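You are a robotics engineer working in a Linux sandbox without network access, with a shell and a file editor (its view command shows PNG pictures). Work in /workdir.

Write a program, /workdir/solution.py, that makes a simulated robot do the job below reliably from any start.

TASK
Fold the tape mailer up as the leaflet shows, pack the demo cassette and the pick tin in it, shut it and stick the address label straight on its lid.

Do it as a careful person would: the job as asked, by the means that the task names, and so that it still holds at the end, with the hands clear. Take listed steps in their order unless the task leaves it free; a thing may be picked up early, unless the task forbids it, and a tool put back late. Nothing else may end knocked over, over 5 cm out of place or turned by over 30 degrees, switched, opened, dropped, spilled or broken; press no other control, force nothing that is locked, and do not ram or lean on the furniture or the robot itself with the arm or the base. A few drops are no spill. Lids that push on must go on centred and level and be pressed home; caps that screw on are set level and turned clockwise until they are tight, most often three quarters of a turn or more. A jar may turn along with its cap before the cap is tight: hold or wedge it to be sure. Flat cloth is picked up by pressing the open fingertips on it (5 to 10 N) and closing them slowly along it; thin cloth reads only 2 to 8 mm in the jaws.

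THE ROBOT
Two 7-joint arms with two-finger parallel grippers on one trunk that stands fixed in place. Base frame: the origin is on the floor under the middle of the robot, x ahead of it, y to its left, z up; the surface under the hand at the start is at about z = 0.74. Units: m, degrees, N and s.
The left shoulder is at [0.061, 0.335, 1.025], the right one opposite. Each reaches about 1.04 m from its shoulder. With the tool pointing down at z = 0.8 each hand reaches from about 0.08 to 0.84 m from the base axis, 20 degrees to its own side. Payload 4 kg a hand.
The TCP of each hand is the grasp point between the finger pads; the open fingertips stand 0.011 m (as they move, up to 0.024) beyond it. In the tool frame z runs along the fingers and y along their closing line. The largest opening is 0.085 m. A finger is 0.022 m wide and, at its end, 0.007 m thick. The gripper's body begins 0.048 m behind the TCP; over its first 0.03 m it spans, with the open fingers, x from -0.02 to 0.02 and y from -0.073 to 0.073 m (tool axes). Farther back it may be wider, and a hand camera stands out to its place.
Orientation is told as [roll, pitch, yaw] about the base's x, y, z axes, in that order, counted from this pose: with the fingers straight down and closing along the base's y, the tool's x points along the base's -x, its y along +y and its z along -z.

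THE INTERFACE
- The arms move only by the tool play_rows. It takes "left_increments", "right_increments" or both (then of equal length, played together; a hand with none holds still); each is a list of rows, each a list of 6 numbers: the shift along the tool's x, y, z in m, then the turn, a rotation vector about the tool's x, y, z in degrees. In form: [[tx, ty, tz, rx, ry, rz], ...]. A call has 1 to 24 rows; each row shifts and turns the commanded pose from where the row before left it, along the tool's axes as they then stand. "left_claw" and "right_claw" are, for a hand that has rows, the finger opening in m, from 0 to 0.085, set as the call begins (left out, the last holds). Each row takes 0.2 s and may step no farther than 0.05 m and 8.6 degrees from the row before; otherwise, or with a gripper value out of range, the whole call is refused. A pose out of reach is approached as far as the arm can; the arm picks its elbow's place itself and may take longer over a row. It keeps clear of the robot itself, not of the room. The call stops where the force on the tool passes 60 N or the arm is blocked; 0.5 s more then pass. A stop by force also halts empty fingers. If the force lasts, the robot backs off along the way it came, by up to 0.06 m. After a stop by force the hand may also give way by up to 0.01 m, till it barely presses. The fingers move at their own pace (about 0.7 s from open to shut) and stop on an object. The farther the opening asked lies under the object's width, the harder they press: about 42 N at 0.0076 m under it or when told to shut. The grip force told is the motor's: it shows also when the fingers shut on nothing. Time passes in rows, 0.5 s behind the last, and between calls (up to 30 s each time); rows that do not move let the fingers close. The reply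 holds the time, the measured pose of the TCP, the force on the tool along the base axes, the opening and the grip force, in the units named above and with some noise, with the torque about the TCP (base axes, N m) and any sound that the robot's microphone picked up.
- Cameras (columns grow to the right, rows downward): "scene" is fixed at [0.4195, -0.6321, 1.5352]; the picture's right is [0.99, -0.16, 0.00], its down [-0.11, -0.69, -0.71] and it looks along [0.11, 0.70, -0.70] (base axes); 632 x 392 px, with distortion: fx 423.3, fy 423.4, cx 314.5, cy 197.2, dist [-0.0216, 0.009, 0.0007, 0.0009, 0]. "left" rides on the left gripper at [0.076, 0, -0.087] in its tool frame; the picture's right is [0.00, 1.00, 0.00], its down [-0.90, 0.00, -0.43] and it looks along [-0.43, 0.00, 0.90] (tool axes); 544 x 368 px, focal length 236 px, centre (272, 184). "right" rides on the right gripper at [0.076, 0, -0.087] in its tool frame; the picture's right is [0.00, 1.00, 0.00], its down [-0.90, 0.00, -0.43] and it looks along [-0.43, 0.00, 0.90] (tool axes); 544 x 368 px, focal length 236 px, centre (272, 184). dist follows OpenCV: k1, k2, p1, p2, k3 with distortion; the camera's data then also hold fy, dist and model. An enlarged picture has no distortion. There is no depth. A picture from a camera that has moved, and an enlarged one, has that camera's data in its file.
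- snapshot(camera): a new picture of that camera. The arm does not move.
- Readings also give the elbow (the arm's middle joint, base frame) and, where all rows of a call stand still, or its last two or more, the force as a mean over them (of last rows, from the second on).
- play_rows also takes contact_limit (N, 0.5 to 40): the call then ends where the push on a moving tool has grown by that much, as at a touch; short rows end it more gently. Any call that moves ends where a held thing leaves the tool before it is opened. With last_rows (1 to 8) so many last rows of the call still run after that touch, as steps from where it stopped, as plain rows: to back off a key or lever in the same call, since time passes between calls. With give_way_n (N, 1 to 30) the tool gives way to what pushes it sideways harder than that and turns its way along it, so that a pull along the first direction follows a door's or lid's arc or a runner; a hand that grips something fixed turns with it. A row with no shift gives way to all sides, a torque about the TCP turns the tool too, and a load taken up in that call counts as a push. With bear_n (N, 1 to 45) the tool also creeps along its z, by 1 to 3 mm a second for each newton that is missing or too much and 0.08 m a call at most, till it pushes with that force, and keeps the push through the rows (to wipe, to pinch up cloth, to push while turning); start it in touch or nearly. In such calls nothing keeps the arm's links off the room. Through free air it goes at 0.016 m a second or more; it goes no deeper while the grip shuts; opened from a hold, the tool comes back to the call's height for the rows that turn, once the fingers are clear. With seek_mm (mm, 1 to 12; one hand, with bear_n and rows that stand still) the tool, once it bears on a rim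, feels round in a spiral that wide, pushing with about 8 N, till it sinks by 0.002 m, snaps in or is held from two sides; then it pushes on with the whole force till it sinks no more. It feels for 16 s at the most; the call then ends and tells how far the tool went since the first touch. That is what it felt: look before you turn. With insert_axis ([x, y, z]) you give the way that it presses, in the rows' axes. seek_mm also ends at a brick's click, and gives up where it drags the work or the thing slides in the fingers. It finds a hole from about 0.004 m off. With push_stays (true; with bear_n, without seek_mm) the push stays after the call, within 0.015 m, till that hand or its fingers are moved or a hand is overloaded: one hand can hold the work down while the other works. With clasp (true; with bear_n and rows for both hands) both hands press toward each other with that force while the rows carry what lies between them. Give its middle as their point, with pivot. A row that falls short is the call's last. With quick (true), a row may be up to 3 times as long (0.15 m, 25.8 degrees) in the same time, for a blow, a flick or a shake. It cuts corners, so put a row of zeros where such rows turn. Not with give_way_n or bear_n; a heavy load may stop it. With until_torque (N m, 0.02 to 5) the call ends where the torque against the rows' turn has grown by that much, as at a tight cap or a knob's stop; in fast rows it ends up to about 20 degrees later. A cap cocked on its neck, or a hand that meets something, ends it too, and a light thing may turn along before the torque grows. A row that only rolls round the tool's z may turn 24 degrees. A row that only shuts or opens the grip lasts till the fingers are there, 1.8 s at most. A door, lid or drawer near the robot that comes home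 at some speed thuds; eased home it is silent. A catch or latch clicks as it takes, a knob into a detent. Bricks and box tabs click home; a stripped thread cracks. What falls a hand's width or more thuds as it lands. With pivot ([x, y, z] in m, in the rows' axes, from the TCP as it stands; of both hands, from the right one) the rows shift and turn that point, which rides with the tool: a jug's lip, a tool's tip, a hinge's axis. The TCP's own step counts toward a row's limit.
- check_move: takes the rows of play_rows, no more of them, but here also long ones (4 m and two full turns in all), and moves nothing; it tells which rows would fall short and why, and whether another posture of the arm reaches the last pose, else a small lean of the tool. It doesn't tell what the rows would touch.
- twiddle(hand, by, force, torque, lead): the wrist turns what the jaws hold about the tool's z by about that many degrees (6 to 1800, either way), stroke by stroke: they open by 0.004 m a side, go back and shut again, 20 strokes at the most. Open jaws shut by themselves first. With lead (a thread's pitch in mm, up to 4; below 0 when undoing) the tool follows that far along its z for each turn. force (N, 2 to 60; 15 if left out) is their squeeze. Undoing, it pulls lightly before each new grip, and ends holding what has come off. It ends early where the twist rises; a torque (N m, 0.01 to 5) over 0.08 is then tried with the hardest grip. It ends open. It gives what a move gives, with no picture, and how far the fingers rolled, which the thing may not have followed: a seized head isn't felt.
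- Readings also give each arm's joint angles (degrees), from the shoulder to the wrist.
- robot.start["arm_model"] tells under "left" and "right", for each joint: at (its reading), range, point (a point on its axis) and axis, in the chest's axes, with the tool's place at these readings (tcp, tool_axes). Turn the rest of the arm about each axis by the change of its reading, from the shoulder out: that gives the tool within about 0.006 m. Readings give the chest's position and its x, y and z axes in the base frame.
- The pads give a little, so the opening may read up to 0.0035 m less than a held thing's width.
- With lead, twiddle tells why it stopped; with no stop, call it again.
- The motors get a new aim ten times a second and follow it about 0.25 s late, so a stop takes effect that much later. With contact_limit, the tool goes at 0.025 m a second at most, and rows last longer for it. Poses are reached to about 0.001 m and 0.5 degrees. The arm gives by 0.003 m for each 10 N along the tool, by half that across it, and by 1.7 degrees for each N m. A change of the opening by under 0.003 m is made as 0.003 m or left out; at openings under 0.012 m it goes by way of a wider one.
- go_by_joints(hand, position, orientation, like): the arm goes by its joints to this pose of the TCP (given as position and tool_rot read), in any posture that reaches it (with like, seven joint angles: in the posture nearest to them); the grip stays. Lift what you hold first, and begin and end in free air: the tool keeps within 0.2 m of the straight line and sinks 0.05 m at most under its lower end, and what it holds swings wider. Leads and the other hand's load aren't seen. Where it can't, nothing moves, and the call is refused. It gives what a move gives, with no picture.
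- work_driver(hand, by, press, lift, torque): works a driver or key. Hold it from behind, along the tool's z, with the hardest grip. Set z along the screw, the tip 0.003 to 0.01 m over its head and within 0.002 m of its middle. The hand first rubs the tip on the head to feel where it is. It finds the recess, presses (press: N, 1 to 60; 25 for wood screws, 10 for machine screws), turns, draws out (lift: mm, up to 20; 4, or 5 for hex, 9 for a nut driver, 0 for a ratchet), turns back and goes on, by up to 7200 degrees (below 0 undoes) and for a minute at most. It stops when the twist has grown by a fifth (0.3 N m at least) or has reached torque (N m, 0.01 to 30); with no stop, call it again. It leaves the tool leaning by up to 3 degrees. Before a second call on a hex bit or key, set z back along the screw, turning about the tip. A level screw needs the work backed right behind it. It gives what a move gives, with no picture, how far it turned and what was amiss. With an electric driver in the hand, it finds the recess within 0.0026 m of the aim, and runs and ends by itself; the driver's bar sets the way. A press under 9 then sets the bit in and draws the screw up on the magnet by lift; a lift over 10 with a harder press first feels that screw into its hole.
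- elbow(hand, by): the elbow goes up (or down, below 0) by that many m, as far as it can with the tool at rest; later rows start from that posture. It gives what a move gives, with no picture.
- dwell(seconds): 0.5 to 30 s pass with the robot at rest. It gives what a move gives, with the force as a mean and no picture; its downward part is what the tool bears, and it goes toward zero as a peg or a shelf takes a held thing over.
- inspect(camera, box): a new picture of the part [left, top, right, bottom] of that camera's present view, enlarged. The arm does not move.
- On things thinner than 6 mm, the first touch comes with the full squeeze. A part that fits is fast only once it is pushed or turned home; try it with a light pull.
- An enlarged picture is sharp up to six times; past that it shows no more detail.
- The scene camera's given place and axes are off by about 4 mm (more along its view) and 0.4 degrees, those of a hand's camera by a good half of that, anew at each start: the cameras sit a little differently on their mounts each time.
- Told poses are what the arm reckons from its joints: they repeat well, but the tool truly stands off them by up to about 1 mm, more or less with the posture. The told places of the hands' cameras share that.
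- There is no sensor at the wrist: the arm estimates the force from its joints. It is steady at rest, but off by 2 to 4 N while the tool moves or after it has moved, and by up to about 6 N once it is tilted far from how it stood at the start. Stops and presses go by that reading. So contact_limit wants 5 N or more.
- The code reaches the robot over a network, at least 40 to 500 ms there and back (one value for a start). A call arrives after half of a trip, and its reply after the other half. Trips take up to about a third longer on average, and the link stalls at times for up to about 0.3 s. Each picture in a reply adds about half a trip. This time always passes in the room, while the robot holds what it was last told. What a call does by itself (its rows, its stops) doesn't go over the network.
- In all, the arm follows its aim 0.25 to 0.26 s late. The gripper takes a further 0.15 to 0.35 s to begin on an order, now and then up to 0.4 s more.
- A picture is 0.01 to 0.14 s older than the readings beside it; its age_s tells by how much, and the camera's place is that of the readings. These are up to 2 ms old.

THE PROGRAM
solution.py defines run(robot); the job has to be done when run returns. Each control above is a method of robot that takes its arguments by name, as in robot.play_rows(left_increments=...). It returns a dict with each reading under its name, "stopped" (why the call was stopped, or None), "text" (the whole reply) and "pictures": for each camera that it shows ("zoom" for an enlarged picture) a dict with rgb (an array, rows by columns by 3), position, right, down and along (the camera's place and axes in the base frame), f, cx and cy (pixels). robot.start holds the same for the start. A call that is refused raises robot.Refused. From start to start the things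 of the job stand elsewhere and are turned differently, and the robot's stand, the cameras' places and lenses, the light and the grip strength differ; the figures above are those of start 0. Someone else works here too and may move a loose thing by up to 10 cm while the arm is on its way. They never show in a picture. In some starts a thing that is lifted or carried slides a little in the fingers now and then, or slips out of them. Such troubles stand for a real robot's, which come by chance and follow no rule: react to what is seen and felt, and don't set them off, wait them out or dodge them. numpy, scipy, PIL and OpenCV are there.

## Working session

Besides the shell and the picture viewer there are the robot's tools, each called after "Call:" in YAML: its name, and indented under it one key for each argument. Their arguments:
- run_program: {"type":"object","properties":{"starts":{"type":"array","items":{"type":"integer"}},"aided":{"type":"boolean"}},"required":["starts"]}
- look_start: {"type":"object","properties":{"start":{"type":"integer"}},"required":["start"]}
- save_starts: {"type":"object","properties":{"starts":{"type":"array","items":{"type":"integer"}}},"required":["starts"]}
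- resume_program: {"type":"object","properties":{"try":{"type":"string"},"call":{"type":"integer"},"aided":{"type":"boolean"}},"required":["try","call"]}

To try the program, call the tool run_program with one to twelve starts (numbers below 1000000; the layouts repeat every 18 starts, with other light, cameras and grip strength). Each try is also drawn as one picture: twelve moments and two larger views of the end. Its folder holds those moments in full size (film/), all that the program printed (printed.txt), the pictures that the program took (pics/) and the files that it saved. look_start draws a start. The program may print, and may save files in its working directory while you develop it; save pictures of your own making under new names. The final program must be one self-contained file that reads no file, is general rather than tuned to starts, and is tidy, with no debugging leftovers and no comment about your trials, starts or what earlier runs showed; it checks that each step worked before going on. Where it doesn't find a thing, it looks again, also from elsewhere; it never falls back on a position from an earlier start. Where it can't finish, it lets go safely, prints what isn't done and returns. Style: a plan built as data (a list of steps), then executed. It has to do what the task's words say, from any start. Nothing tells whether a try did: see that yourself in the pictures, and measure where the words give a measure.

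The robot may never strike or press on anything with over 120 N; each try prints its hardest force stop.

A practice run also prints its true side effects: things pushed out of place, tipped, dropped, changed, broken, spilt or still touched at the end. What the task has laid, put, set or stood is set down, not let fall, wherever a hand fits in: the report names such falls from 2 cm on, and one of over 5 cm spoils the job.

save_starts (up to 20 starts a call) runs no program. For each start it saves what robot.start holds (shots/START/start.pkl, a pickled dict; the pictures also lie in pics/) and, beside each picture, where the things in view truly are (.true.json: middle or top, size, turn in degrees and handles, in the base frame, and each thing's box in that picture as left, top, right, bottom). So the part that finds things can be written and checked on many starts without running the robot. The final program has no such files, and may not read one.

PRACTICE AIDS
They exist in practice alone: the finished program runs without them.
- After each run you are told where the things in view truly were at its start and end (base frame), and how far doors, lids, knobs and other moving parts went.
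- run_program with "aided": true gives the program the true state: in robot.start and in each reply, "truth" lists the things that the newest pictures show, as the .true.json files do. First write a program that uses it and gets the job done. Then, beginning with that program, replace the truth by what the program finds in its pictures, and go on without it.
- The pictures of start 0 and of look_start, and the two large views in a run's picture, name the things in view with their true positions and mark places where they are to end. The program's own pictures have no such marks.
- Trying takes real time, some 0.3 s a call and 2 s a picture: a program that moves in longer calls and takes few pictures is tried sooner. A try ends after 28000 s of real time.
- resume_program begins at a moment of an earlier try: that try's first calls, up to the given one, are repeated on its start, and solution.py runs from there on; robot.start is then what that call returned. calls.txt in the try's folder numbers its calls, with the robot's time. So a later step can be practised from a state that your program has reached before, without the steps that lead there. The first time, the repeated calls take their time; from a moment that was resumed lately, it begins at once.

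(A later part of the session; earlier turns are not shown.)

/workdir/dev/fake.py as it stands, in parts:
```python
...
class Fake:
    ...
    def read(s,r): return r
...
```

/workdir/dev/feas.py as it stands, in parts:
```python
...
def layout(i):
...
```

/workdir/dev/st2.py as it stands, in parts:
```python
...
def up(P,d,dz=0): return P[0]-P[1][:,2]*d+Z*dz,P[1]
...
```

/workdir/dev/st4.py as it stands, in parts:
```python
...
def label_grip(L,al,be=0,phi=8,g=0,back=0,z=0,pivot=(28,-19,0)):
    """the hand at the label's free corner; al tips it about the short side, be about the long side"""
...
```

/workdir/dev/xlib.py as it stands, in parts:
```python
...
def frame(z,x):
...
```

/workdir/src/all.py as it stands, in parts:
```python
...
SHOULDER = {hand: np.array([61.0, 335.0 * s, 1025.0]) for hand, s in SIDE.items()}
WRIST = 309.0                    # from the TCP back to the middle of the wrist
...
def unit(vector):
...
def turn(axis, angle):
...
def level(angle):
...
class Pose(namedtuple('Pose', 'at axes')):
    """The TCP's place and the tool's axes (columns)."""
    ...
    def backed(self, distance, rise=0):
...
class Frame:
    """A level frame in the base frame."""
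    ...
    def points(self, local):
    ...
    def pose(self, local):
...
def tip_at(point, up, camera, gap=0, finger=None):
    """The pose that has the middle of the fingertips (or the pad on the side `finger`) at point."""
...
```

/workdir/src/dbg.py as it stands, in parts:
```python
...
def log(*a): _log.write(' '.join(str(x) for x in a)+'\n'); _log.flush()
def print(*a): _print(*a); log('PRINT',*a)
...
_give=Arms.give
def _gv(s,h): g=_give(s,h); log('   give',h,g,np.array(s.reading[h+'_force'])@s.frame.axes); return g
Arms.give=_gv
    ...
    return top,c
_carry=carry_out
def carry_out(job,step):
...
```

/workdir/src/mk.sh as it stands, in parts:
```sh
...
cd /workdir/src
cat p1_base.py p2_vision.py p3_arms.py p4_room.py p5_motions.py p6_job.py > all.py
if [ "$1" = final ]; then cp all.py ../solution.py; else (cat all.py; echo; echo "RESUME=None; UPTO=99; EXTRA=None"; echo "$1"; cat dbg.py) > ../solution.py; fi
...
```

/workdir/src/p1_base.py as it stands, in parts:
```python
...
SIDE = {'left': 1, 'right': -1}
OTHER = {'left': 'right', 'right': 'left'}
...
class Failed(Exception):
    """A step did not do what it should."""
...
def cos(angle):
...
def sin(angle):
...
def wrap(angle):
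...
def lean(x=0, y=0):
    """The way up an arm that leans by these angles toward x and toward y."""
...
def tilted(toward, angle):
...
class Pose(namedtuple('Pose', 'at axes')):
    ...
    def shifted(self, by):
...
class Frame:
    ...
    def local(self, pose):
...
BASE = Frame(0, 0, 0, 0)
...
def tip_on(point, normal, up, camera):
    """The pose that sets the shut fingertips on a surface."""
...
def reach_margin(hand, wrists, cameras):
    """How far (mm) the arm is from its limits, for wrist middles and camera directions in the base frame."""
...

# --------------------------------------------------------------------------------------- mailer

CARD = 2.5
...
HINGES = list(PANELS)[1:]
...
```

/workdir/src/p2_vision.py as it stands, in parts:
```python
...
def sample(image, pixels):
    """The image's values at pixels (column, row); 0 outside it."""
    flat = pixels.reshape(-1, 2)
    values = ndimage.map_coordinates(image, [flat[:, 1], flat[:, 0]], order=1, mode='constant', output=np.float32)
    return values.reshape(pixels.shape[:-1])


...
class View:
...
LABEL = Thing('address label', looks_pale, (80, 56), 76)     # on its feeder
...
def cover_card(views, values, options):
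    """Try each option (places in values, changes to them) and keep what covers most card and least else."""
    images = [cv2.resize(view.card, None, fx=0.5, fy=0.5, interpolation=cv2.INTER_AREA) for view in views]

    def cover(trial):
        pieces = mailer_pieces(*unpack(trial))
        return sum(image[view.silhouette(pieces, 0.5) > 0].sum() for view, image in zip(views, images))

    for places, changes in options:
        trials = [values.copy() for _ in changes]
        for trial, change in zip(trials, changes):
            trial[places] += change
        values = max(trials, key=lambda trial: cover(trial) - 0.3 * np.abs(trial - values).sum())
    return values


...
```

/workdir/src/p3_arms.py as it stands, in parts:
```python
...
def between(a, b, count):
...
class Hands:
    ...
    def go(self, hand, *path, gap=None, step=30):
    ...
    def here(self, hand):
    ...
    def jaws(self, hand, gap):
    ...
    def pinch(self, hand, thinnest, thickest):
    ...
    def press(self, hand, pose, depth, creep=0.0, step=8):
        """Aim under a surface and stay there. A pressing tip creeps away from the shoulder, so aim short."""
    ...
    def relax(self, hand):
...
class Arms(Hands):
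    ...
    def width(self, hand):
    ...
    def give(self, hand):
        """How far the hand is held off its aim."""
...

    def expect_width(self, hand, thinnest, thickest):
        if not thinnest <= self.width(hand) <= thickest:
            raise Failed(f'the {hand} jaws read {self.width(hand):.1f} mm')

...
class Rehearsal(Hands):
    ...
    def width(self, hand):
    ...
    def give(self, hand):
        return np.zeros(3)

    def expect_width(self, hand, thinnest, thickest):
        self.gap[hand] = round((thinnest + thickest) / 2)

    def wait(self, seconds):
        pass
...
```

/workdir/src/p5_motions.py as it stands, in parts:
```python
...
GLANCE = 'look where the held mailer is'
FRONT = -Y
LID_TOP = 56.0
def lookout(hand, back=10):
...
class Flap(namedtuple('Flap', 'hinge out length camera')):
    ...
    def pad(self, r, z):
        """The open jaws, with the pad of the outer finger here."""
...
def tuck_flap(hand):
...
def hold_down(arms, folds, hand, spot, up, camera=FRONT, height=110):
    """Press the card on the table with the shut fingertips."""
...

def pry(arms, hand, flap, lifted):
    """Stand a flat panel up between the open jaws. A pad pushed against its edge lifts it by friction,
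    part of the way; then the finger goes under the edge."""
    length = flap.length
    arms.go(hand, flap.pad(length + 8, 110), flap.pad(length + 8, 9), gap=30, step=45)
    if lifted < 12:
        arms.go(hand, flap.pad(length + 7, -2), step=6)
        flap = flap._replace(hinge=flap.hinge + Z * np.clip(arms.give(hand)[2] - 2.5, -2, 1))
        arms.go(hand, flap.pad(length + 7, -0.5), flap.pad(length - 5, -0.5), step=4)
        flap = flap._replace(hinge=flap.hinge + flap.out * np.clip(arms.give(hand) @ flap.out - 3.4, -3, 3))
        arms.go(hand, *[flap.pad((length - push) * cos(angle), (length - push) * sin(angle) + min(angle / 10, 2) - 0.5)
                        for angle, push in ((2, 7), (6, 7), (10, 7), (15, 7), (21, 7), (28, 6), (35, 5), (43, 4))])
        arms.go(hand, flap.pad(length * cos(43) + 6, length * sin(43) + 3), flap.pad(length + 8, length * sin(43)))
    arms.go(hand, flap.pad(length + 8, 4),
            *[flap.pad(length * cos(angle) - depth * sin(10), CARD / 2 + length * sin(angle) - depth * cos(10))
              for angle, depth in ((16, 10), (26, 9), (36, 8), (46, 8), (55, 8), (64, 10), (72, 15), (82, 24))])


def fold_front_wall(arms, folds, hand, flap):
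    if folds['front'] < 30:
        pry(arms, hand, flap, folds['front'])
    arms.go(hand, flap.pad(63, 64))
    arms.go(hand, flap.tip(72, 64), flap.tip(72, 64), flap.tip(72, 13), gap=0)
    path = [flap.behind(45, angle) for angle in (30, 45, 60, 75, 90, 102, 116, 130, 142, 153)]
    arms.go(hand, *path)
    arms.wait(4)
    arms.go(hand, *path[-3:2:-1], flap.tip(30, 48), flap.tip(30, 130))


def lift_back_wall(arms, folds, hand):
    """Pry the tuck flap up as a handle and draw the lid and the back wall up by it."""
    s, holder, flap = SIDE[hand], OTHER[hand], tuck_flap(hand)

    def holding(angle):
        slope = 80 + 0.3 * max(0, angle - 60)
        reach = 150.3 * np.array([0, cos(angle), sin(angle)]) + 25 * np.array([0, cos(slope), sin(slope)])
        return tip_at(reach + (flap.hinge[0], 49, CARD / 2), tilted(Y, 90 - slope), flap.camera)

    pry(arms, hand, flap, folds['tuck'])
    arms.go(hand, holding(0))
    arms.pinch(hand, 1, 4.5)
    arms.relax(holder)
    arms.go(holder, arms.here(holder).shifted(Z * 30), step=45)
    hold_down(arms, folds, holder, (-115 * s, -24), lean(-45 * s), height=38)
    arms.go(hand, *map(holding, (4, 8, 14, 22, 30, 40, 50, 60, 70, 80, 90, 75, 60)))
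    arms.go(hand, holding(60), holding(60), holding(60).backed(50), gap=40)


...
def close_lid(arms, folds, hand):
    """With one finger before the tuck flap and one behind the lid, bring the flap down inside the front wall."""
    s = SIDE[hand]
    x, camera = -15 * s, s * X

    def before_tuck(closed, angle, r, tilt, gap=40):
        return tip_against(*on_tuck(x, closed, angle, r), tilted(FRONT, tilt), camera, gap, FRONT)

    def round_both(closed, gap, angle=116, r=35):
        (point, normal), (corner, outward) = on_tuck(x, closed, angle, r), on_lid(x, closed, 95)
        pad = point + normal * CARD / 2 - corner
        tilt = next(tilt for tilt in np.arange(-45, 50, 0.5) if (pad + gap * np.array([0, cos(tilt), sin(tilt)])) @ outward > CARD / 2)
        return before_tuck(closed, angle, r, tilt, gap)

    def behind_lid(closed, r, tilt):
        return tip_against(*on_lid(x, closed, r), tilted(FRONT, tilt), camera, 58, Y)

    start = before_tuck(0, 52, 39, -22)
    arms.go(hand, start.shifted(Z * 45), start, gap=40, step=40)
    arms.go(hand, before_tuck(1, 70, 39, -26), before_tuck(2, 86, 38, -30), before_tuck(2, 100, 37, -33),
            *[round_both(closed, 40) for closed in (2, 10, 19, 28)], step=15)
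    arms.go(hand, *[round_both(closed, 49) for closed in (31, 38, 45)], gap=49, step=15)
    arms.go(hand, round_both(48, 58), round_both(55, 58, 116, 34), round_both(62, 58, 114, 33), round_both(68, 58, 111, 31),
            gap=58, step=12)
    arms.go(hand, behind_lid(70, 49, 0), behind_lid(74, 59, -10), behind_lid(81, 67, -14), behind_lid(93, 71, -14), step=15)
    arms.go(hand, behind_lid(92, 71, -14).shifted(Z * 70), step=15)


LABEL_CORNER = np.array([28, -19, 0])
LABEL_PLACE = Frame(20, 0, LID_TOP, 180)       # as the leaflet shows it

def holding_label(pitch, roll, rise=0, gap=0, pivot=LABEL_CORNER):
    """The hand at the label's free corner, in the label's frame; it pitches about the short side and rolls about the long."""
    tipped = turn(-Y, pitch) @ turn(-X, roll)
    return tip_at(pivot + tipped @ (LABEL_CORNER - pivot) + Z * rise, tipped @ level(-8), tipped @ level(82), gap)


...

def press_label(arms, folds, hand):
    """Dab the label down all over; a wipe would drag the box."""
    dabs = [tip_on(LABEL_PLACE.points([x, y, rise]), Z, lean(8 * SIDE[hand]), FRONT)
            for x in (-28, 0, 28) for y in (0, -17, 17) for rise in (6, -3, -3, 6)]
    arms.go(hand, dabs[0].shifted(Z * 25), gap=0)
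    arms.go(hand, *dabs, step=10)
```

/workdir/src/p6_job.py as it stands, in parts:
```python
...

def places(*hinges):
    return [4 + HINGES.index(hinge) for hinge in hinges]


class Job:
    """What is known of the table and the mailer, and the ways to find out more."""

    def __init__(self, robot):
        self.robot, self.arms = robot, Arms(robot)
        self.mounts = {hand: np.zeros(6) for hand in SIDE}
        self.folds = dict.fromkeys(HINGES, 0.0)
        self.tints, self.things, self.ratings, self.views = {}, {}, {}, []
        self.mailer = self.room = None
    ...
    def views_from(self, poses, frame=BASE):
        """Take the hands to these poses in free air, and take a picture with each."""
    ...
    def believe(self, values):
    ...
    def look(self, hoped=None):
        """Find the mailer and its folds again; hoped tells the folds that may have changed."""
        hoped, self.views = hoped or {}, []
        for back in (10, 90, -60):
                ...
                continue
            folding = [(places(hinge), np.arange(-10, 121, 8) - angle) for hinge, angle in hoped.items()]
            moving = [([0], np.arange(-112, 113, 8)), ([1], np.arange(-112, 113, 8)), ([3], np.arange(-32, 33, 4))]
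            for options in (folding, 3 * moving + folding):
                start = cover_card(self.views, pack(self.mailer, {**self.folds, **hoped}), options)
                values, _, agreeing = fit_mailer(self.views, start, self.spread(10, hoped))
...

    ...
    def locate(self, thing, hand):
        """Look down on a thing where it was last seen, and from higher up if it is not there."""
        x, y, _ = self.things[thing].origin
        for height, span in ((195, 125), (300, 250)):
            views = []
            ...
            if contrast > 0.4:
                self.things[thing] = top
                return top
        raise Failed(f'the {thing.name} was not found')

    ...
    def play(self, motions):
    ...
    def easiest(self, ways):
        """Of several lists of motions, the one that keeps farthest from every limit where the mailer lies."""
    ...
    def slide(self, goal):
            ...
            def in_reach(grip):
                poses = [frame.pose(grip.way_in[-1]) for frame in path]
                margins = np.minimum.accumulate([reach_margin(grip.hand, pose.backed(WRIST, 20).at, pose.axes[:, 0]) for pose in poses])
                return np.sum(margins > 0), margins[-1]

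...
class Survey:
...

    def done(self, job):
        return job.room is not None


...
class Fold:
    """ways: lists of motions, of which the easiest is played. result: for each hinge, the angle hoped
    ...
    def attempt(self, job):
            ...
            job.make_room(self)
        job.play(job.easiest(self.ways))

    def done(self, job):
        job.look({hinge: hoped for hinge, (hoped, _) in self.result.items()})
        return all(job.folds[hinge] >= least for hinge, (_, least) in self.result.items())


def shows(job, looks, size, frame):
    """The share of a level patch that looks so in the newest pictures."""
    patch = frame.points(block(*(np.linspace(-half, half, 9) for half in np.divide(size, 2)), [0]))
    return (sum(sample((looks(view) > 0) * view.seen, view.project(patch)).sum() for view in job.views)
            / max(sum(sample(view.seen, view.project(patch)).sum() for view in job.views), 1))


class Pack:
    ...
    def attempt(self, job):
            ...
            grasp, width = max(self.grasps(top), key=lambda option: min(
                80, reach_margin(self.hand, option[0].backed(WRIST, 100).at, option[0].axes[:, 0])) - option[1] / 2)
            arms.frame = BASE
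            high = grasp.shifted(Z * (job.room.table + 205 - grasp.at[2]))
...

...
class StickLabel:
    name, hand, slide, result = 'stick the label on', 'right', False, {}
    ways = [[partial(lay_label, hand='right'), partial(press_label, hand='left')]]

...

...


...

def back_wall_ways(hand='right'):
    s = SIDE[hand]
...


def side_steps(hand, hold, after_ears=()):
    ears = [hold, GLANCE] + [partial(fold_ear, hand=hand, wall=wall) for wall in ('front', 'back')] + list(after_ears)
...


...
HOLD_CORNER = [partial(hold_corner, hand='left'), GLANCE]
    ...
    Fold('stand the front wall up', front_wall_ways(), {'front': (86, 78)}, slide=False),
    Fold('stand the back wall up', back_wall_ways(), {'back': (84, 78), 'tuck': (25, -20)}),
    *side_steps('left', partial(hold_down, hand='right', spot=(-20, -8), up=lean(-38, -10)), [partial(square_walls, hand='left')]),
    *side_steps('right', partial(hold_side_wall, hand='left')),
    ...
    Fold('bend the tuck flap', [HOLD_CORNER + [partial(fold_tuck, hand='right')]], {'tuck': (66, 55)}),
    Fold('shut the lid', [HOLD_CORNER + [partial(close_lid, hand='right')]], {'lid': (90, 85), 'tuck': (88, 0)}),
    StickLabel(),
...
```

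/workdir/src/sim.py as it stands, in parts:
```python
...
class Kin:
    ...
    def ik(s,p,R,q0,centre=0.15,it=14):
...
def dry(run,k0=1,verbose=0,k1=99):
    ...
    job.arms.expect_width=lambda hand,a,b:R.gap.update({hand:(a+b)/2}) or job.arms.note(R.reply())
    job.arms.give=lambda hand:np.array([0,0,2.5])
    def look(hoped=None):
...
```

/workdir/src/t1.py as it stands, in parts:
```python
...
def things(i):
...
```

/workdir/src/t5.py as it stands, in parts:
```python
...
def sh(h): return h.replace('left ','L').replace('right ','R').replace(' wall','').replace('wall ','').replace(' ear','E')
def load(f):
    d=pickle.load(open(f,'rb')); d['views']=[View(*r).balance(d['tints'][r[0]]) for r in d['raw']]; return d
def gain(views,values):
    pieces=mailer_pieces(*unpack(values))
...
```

View /tmp/a.png

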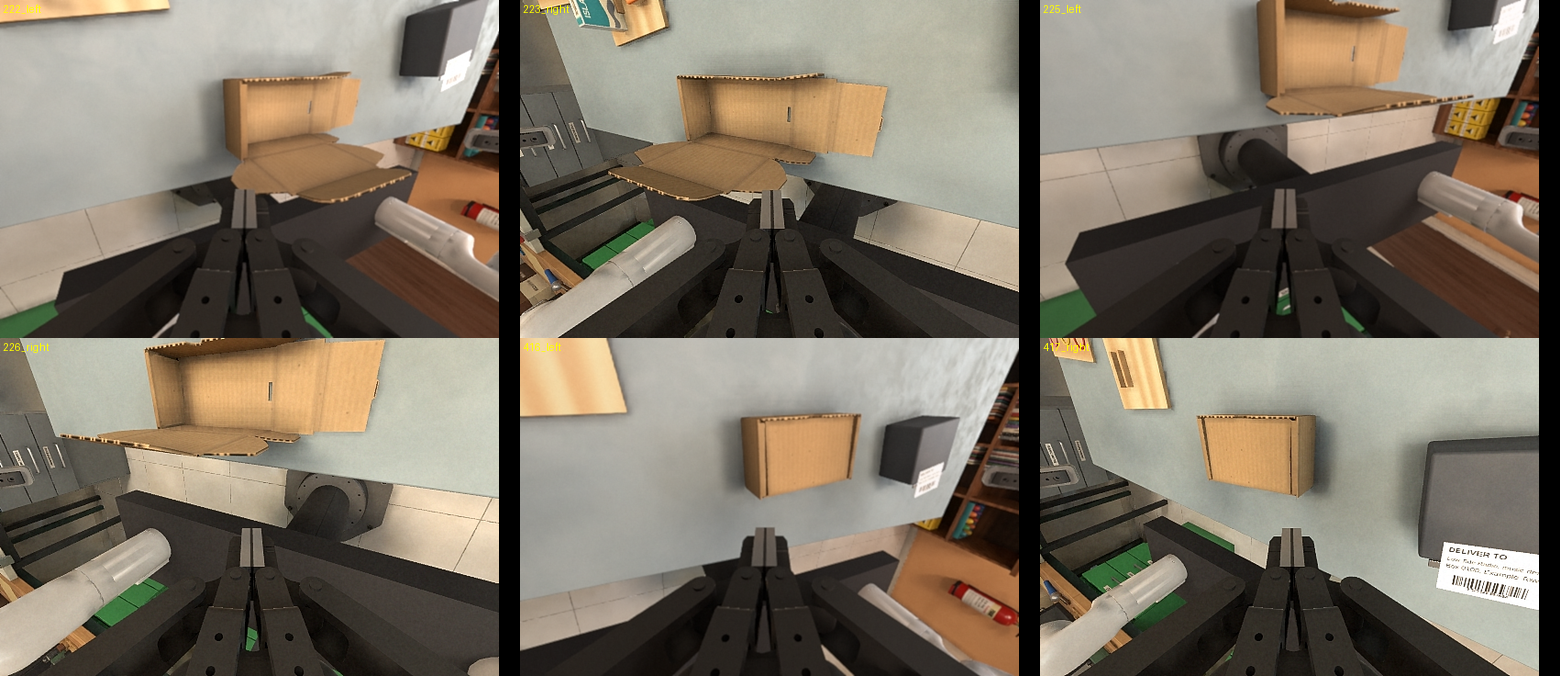

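```bash
cd /workdir/src; cat > t6.py <<'E'
exec(open('sim.py').read().split("if __name__")[0])
import os; os.chdir('/workdir/dev'); import feas
start=pickle.load(open('/workdir/shots/0/start.pkl','rb')); K=Kin(start['arm_model']['right'])
def tipped(grip,pitch,roll,rise=0,pivot=LABEL_CORNER):
    t=turn(-Y,pitch)@turn(-X,roll); return Pose(pivot+t@(grip.at-pivot)+Z*rise,t@grip.axes)
for i in range(18):
    m,b,f=feas.layout(i); F=Frame(f[0]*1000,f[1]*1000,816,f[2]); L=Frame(*F.points(-Y*55),f[2]); out=[]
    for az in (10,-8,-30,-55,-80):
        g=tip_at(LABEL_CORNER,level(az),level(az+90)); q=np.array([34,30,-6,78,3,71,0.]); a=tip_at((430,-250,1000),Z,X); worst=0; j6=0
        for b in (L.pose(tipped(g,12,10,60).backed(30)),L.pose(tipped(g,4,10).backed(30)),L.pose(tipped(g,4,10)),L.pose(tipped(g,4,22,20))):
            for p in between(a,b,8): q,e=K.ik(p.at/1000,p.axes,q,it=25)
            worst=max(worst,e); a=b; j6=max(j6,abs(q[5]))
        p=L.pose(tipped(g,4,10)); w=p.backed(WRIST).at-SHOULDER['right']
        out.append('%3.0f b%3.0f j6=%3.0f%s'%(np.linalg.norm(w),np.degrees(np.arccos(unit(w)@p.axes[:,2])),j6,'X' if worst>.002 else ' '))
    print('%2d'%i,'(%.0f %.0f %.0f)'%(*L.origin[:2],L.yaw),' | '.join(out))
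E
python3 t6.py
```

```text
 0 (499 -251 -122) 418 b105 j6= 80  | 321 b 90 j6= 77  | 216 b 67 j6= 86X | 177 b 52 j6=117X | 267 b 80 j6= 40X
 1 (530 -319 -116) 511 b113 j6= 89  | 415 b100 j6= 80  | 296 b 79 j6= 81  | 195 b 48 j6=117X | 215 b 56 j6=117X
 2 (497 -214 -98) 524 b118 j6= 89  | 430 b105 j6= 78  | 312 b 86 j6= 75  | 199 b 56 j6=101X | 192 b 54 j6=117X
 3 (496 -426 -84) 702 b142 j6=117X | 635 b131 j6=109  | 534 b117 j6= 93  | 405 b 99 j6= 84  | 275 b 75 j6= 78X
 4 (494 -438 -86) 701 b142 j6=117X | 633 b131 j6=109  | 532 b117 j6= 94  | 402 b 98 j6= 85  | 274 b 75 j6= 79X
 5 (522 -270 -59) 738 b145 j6=117X | 674 b134 j6=116  | 576 b119 j6= 93  | 447 b101 j6= 78  | 314 b 77 j6= 80 
 6 (582 -218 -81) 684 b126 j6=112  | 595 b113 j6= 90  | 475 b 95 j6= 74  | 339 b 69 j6= 73  | 246 b 34 j6=109X
 7 (499 -193 -114) 430 b104 j6= 78  | 333 b 89 j6= 74  | 226 b 65 j6= 86X | 183 b 48 j6=117X | 271 b 76 j6= 83X
 8 (590 -359 -82) 745 b136 j6=117X | 667 b124 j6=106  | 555 b107 j6= 86  | 417 b 85 j6= 75  | 293 b 54 j6= 91 
 9 (460 -270 -75) 624 b137 j6=110  | 551 b127 j6= 96  | 446 b113 j6= 83  | 317 b 94 j6= 78  | 201 b 71 j6= 86X
10 (630 -231 -75) 760 b131 j6=117X | 675 b117 j6=102  | 557 b 99 j6= 78  | 417 b 74 j6= 66  | 306 b 40 j6= 93 
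11 (559 -275 -74) 716 b136 j6=117X | 638 b124 j6=102  | 527 b108 j6= 83  | 390 b 86 j6= 73  | 267 b 56 j6= 88X
12 (378 -294 -87) 525 b136 j6=100  | 454 b127 j6= 90  | 357 b116 j6= 83  | 244 b103 j6= 62X | 161 b 92 j6= 93X
13 (560 -226 -106) 538 b110 j6= 86  | 439 b 96 j6= 75  | 319 b 73 j6= 75  | 221 b 39 j6=112X | 244 b 50 j6= 67X
14 (518 -324 -104) 568 b123 j6= 97  | 478 b110 j6= 85  | 359 b 92 j6= 78  | 233 b 65 j6= 83X | 182 b 45 j6=117X
15 (479 -347 -90) 618 b134 j6=109  | 541 b123 j6= 96  | 432 b109 j6= 84  | 301 b 89 j6= 83  | 191 b 63 j6= 96X
16 (495 -240 -123) 403 b103 j6= 79  | 308 b 88 j6= 77  | 206 b 64 j6= 91X | 181 b 55 j6=117X | 279 b 83 j6=117X
17 (570 -276 -115) 521 b108 j6= 85  | 421 b 93 j6= 75  | 303 b 69 j6= 79  | 217 b 35 j6=117X | 256 b 55 j6= 92X
```

```bash
cd /workdir/src; python3 - <<'E'
def edit(fn,*pairs):
    s=open(fn).read()
    for a,b in pairs:
        if isinstance(a,tuple):
            i=s.index(a[0]); j=s.index(a[1],i) if a[1] else len(s); s=s[:i]+b+s[j:]
        else:
            assert a in s,(fn,a); s=s.replace(a,b)
    open(fn,'w').write(s)
open('ed.py','w').write('''def edit(fn,*pairs):
    s=open(fn).read()
    for a,b in pairs:
        if isinstance(a,tuple):
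            i=s.index(a[0]); j=s.index(a[1],i) if a[1] else len(s); s=s[:i]+b+s[j:]
        else:
            assert a in s,(fn,a); s=s.replace(a,b)
    open(fn,'w').write(s)
''')
edit('p5_motions.py',
(("def pry(","def fold_front_wall"),'''def tip_up(arms, hand, flap, push):
    """Push a pad against a flat panel's edge and lift it by friction, part of the way. Tells whether it came along."""
    length = flap.length
    arms.go(hand, flap.pad(length + 8, 9))
    arms.go(hand, flap.pad(length + 7, -2), step=6)
    flap = flap._replace(hinge=flap.hinge + Z * np.clip(arms.give(hand)[2] - 3.5, -2, 1))
    arms.go(hand, flap.pad(length + 7, -0.5), flap.pad(length - 5, -0.5), step=4)
    flap = flap._replace(hinge=flap.hinge + flap.out * np.clip(arms.give(hand) @ flap.out - 3.4, -3, 3))
    arms.go(hand, *[flap.pad((length - push + ease) * cos(angle), (length - push + ease) * sin(angle) + min(angle / 10, 2) - 0.5)
                    for angle, ease in ((2, 0), (6, 0), (10, 0), (15, 0), (21, 0), (28, 1), (35, 2), (43, 3))])
    came = arms.is_loaded(hand)
    arms.go(hand, flap.pad(length * cos(43) + 6, length * sin(43) + 3), flap.pad(length + 8, length * sin(43)))
    return came


def pry(arms, hand, flap, lifted):
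    """Stand a flat panel up between the open jaws: tip it up, so that a finger gets under its edge."""
    length = flap.length
    arms.go(hand, flap.pad(length + 8, 110), flap.pad(length + 8, 39), gap=30, step=45)
    if lifted < 12 and not any(tip_up(arms, hand, flap, push) for push in (7.5, 9, 10)):
        raise Failed('the edge of the card did not come up')
    arms.go(hand, flap.pad(length + 8, 4),
            *[flap.pad(length * cos(angle) - depth * sin(10), CARD / 2 + length * sin(angle) - depth * cos(10))
              for angle, depth in ((16, 10), (26, 9), (36, 8), (46, 8), (55, 8), (64, 10), (72, 15), (82, 24))])


'''),
('''    arms.go(hand, behind_lid(92, 71, -14).shifted(Z * 70), step=15)
''','''    arms.go(hand, behind_lid(92, 71, -14).shifted(Z * 40), step=15)


def press_home(arms, folds, hand):
    """Press the lid down at its front, and level the top of the side wall."""
    s = SIDE[hand]
    for x, y in ((0, -34), (83 * s, 0)):
        above = tip_at((x, y, LID_TOP + 12), Z, s * X)
        arms.go(hand, above.shifted(Z * 18), above, gap=0)
        arms.press(hand, above.shifted(Z * -12), 6, creep=0.35, step=6)
        arms.relax(hand)
    arms.go(hand, above.shifted(Z * 60))
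'''),
(("def holding_label","def press_label"),'''def label_grip(azimuth):
    """The level hand at the label's free corner, in the label's frame."""
    return tip_at(LABEL_CORNER, level(azimuth), level(azimuth + 90))


def tipped(grip, pitch, roll, rise=0, pivot=LABEL_CORNER):
    """The hand when it has pitched the label about its short side and rolled it about its long one."""
    tip = turn(-Y, pitch) @ turn(-X, roll)
    return Pose(pivot + tip @ (grip.at - pivot) + Z * rise, tip @ grip.axes)


def peel_label(arms, hand, grip):
    """Pinch the corner that stands off the feeder and peel the label up."""
    arms.go(hand, tip_at((60, -80, 60), tilted((1, -0.5, 0), 60), np.array([0.3, 1, 1])),
            tipped(grip, 12, 10, 40).backed(30), tipped(grip, 4, 10).backed(30), gap=20, step=40)
    arms.go(hand, tipped(grip, 4, 10), step=10)
    arms.pinch(hand, 0, 2)
    arms.go(hand, tipped(grip, 4, 18, 8), tipped(grip, 4, 22, 20), tipped(grip, 4, 15, 40), step=4)
    arms.go(hand, tipped(grip, 10, 0, 65), step=25)


def lay_label(arms, folds, hand, grip):
    """Set the label's far end on the lid, pin it there with the other hand and draw the fingers out from under it."""
    pin = OTHER[hand]

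    def laying(rise):
        return LABEL_PLACE.pose(tipped(grip, 26, 0, rise, pivot=-40 * X))

    def pinning(rise):
        return tip_on(np.array([52, 0, LID_TOP + rise]), Z, lean(25), FRONT)

    arms.go(hand, laying(50), laying(15), step=25)
    arms.go(hand, laying(-1), step=4)
    arms.go(pin, pinning(40), pinning(8), gap=0)
    arms.go(pin, pinning(-2), step=3)
    arms.jaws(hand, 14)
    arms.go(hand, laying(-1).backed(30), step=4)
    arms.go(hand, laying(60).backed(100))
    arms.go(pin, pinning(30), step=10)


'''))
edit('p3_arms.py',
('''    def expect_width(self, hand, thinnest, thickest):
        if not''','''    def is_loaded(self, hand):
        return np.linalg.norm(self.give(hand)) > 1.3

    def expect_width(self, hand, thinnest, thickest):
        if not'''),
('''        return np.zeros(3)

''','''        return np.zeros(3)

    def is_loaded(self, hand):
        return True

'''))
edit('p2_vision.py',
('''    """Try each option (places in values, changes to them) and keep what covers most card and least else."""''',
 '''    """Try each option (a place in values, changes to it) and keep what covers most card and least else."""'''),
(("    for places, changes in options:","    return values\n"),'''    for place, changes in options:
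        trials = values + np.outer([0, *changes], np.arange(len(values)) == place)
        values = max(trials, key=lambda trial: cover(trial) - 0.3 * abs(trial - values)[place] - 20 * (trial != values)[place])
'''))
edit('p6_job.py',
(("def places(","class Job"),""),
('''            folding = [(places(hinge), np.arange(-10, 121, 8) - angle) for hinge, angle in hoped.items()]
            moving = [([0], np.arange(-112, 113, 8)), ([1], np.arange(-112, 113, 8)), ([3], np.arange(-32, 33, 4))]
            for options in (folding, 3 * moving + folding):
''','''            folding = [(4 + HINGES.index(hinge), np.arange(-10, 121, 8) - angle) for hinge, angle in hoped.items()]
            nudged = [(0, (-6, -4, -2, 2, 4, 6)), (1, (-6, -4, -2, 2, 4, 6)), (3, (-4, -2, 2, 4))]
            moved = [(0, np.arange(-112, 113, 8)), (1, np.arange(-112, 113, 8)), (3, np.arange(-32, 33, 4))]
            for options in (folding[:1] + nudged + folding, 3 * moved + nudged + folding):
'''),
('''        x, y, _ = self.things[thing].origin
''','''        (x, y, _), yaw = self.things[thing].origin, self.things[thing].yaw
'''),
('''                self.things[thing] = top
                return top
''','''                self.things[thing] = Frame(*top.origin, yaw + wrap(2 * (top.yaw - yaw)) / 2)
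                return self.things[thing]
'''),
('''        job.play(job.easiest(self.ways))

    def done(self, job):
        job.look()
''','''        try:
            job.play(job.easiest(self.ways))
        except Failed:
            if self.hand in arms.gripping and arms.width(self.hand) > 10:
                arms.go(self.hand, arms.here(self.hand).shifted(Z * (high.at[2] - arms.aim[self.hand].at[2])))
                arms.frame = BASE
                arms.go(self.hand, high, grasp.shifted(Z * 20))
                arms.go(self.hand, grasp, step=8)
            raise

    def done(self, job):
        job.look()
'''),
(("    ways = [[partial(lay_label","    def done(self, job):\n        job.look()\n        place"),'''    ways = [[partial(lay_label, hand='right', grip=label_grip(-8)), partial(press_label, hand='left')]]

    def attempt(self, job):
        arms, hand = job.arms, self.hand
        arms.frame = job.locate(LABEL, hand)
        grip = max(map(label_grip, (-8, -20, -32)), key=lambda grip: min(ease(hand, arms.frame.pose(grip)), 130))
        peel_label(arms, hand, grip)
        arms.frame = job.mailer
        held = LABEL_PLACE.pose(grip).shifted(Z * 75)
        arms.go(hand, held)
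        expected = Frame(*job.mailer.points(LABEL_PLACE.origin + Z * 75), job.mailer.yaw + LABEL_PLACE.yaw)
        views = [job.views_from({OTHER[hand]: lookout(OTHER[hand], back)}, job.mailer)[0] for back in (90, 10)]
        label, contrast = fit_top(views, LABEL.looks, LABEL.size, expected, 1)
        if contrast < 0.3:
            raise Failed('the label is not in the fingers')
        grip = Frame(*label.origin[:2], expected.origin[2], label.yaw).local(job.mailer.pose(held))
        job.play([partial(lay_label, hand=hand, grip=grip), partial(press_label, hand=OTHER[hand])])

'''),
('''min(
                80, reach_margin(self.hand, option[0].backed(WRIST, 100).at, option[0].axes[:, 0])) - option[1] / 2)''','''min(ease(self.hand, option[0]), 80) - option[1] / 2)'''),
('''                poses = [frame.pose(grip.way_in[-1]) for frame in path]
                margins = np.minimum.accumulate([reach_margin(grip.hand, pose.backed(WRIST, 20).at, pose.axes[:, 0]) for pose in poses])
''','''                margins = np.minimum.accumulate([ease(grip.hand, frame.pose(grip.way_in[-1])) for frame in path])
'''),
(("def back_wall_ways","def side_steps"),'''def back_wall_steps(hand):
    s = SIDE[hand]
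    lift = [partial(hold_down, hand=OTHER[hand], spot=(-24 * s, 168), up=lean(-40 * s, -12)),
            partial(hover, hand=hand, flap=tuck_flap(hand)), GLANCE, partial(lift_back_wall, hand=hand)]
    crease = [partial(hold_side, hand=OTHER[hand]), partial(crease_back_wall, hand=hand)]
    return [Fold('lift the back wall', [lift], {'back': (38, 18), 'tuck': (55, -20), 'lid': (3, -20)}),
            Fold('stand the back wall up', [crease], {'back': (84, 78), 'tuck': (25, -20), 'lid': (0, -20)})]


'''),
("    Fold('stand the back wall up', back_wall_ways(), {'back': (84, 78), 'tuck': (25, -20)}),\n","    *back_wall_steps('right'),\n"),
("[HOLD_CORNER + [partial(close_lid, hand='right')]], {'lid': (90, 85)","[HOLD_CORNER + [partial(close_lid, hand='right'), partial(press_home, hand='right')]],\n         {'lid': (90, 80)"),
)
edit('p5_motions.py',
('''    hold_down(arms, folds, holder, (-115 * s, -24), lean(-45 * s), height=38)
''','''    hold_side(arms, folds, holder, height=38)
'''),
("def tip_up(",'''def hold_side(arms, folds, hand, height=110):
    hold_down(arms, folds, hand, (115 * SIDE[hand], -24), lean(45 * SIDE[hand]), height=height)


def tip_up('''),
("    s, holder, flap = SIDE[hand], OTHER[hand], tuck_flap(hand)","    holder, flap = OTHER[hand], tuck_flap(hand)"))
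edit('p1_base.py',('''# --------------------------------------------------------------------------------------- mailer''','''def ease(hand, pose):
    """The same for a pose in the base frame, with room to lift."""
    return reach_margin(hand, pose.backed(WRIST, 20).at, pose.axes[:, 0])


# --------------------------------------------------------------------------------------- mailer'''))
edit('dbg.py',("_carry=carry_out","""_ft=fit_top
def fit_top(views,looks,size,frame,slack=3.0):
    top,c=_ft(views,looks,size,frame,slack)
    if sys._getframe(1).f_code.co_name!='find_thing':
        _S['n']+=1; log('  top#%d'%_S['n'],'%.2f'%c,(top.origin-frame.origin)@frame.axes,'%.1f'%(top.yaw-frame.yaw))
        pickle.dump(dict(raw=[w.raw for w in views],size=size,frame=(*frame.origin,frame.yaw),tints=_S['job'].tints),open('top%03d.pkl'%_S['n'],'wb'))
    return top,c
_shows=shows
def shows(*a): r=_shows(*a); log('  shows %.2f'%r); return r
_carry=carry_out"""),
("def _gv(s,h): g=_give(s,h); log('   give',h,g,np.array(s.reading[h+'_force'])@s.frame.axes); return g","def _gv(s,h): g=_give(s,h); log('   give',h[0],g); return g"))
E
sed -i 's/def cover(trial):/def cover(trial):/' p2_vision.py; sed -i "s/^def gain/def places(h): return [4+HINGES.index(h)]\ndef gain/" t5.py; sed -i 's/ease in ((2, 0)/less in ((2, 0)/; s/push + ease/push + less/g' p5_motions.py; ./mk.sh "UPTO=99"; sed -i 's/job.arms.give=lambda hand:np.array(\[0,0,2.5\])/job.arms.give=lambda hand:np.array([0,0,3.5])/' sim.py; python3 sim.py 2 072_start9 | cut -c1-200 | grep -E "^ ?[0-9]+ |press_home|attempt|peel|views_from|lay_label|calls|FAIL|Error|crease"
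cat > t7.py <<'E'
# replay the logged looks through the present Job.look
exec(open('t5.py').read().split("if __name__")[0])
for f in sorted(sum((glob.glob('/workdir/runs/%s/look*.pkl'%a) for a in sys.argv[1:]),[])):
    d=load(f)
    if not d['hoped']: continue
    job=Job.__new__(Job); job.arms=type('A',(),{})(); job.believe(d['before']); vs=list(d['views']); job.views_of_mailer=lambda b:[vs.pop(0),vs.pop(0)] if vs else []
    t=time.time()
    try: job.look(d['hoped'])
    except Failed: print(f,'FAILED'); continue
    print(f[14:-4],'%.1fs'%(time.time()-t),job.mailer.origin[:2]-d['values'][:2],' '.join('%s=%.0f/%.0f'%(sh(h),job.folds[h],d['tf'].get(h,np.nan)) for h in d['hoped']))
E
python3 t7.py 073_start9
```

```text
1 stand the front wall up
2 lift the back wall
3 stand the back wall up
      crease_back_wall:937 ['right'] H:tuck=1 f:tuck=-1 f:lid=-0
4 turn the left ears in
5 roll the left side over its ears
6 turn the right ears in
7 roll the right side over its ears
8 pack the cassette
9 pack the pick tin
10 turn the left wing in
 10 c0.08 
11 turn the right wing in
 11 c0.06 
12 bend the tuck flap
 12 c0.04 
13 shut the lid
      press_home:1176 ['right'] H:tuck=0
      press_home:1177 ['right'] H:tuck=9 f:front=6
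      press_home:1178 ['right'] f:front=10 H:tuck=6
      press_home:1176 ['right'] H:tuck=-1 f:Rwing=1 H:Rwing=-0 f:Rtop=10 H:lid=10
      press_home:1177 ['right'] f:Rwing=1 f:Rtop=-0 f:Router=-0 H:tuck=-1 H:lid=-1 H:Rwing=-1 f:Rinner=0
      press_home:1178 ['right'] f:Rwing=1 f:Rtop=1 f:Router=2 H:tuck=-1 H:lid=2 H:Rwing=-0
      press_home:1179 ['right'] f:Rwing=1 H:tuck=-0 H:Rwing=5
 13 c0.14 
14 stick the label on
      lay_label:1219 ['left'] f:lid=2
      lay_label:1220 ['left'] f:lid=-1 f:Lwing=7
      lay_label:1221 ['right'] f:lid=11
      lay_label:1224 ['left'] f:lid=0
 14 c0.08 room=-3@peel_label:1199
  calls 261 t 495
073_start9/look009 0.5s [0. 0.] back=0/nan tuck=3/nan
073_start9/look011 0.4s [-0.  0.] back=83/nan tuck=26/26
073_start9/look013 0.5s [0. 0.] LfrontE=79/80 LbackE=79/82
073_start9/look016 0.6s [0.8 0. ] Louter=88/90 Ltop=90/79 Linner=91/100
073_start9/look018 0.5s [0. 0.] RfrontE=81/82 RbackE=83/88
073_start9/look020 0.6s [-0.  0.] Router=88/90 Rtop=90/82 Rinner=91/97
073_start9/look027 0.4s [0. 0.] Lwing=86/86
073_start9/look029 0.4s [ 0. -0.] Rwing=86/86
073_start9/look031 0.4s [0. 0.] tuck=65/65
073_start9/look033 0.5s [0. 0.] lid=90/nan tuck=88/nan
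073_start9/look035 0.5s [-0. -0.] lid=89/nan tuck=88/nan
```

```bash
cd /workdir/src; sed -n '937p' all.py
```

```text
    arms.go(hand, *path)
```

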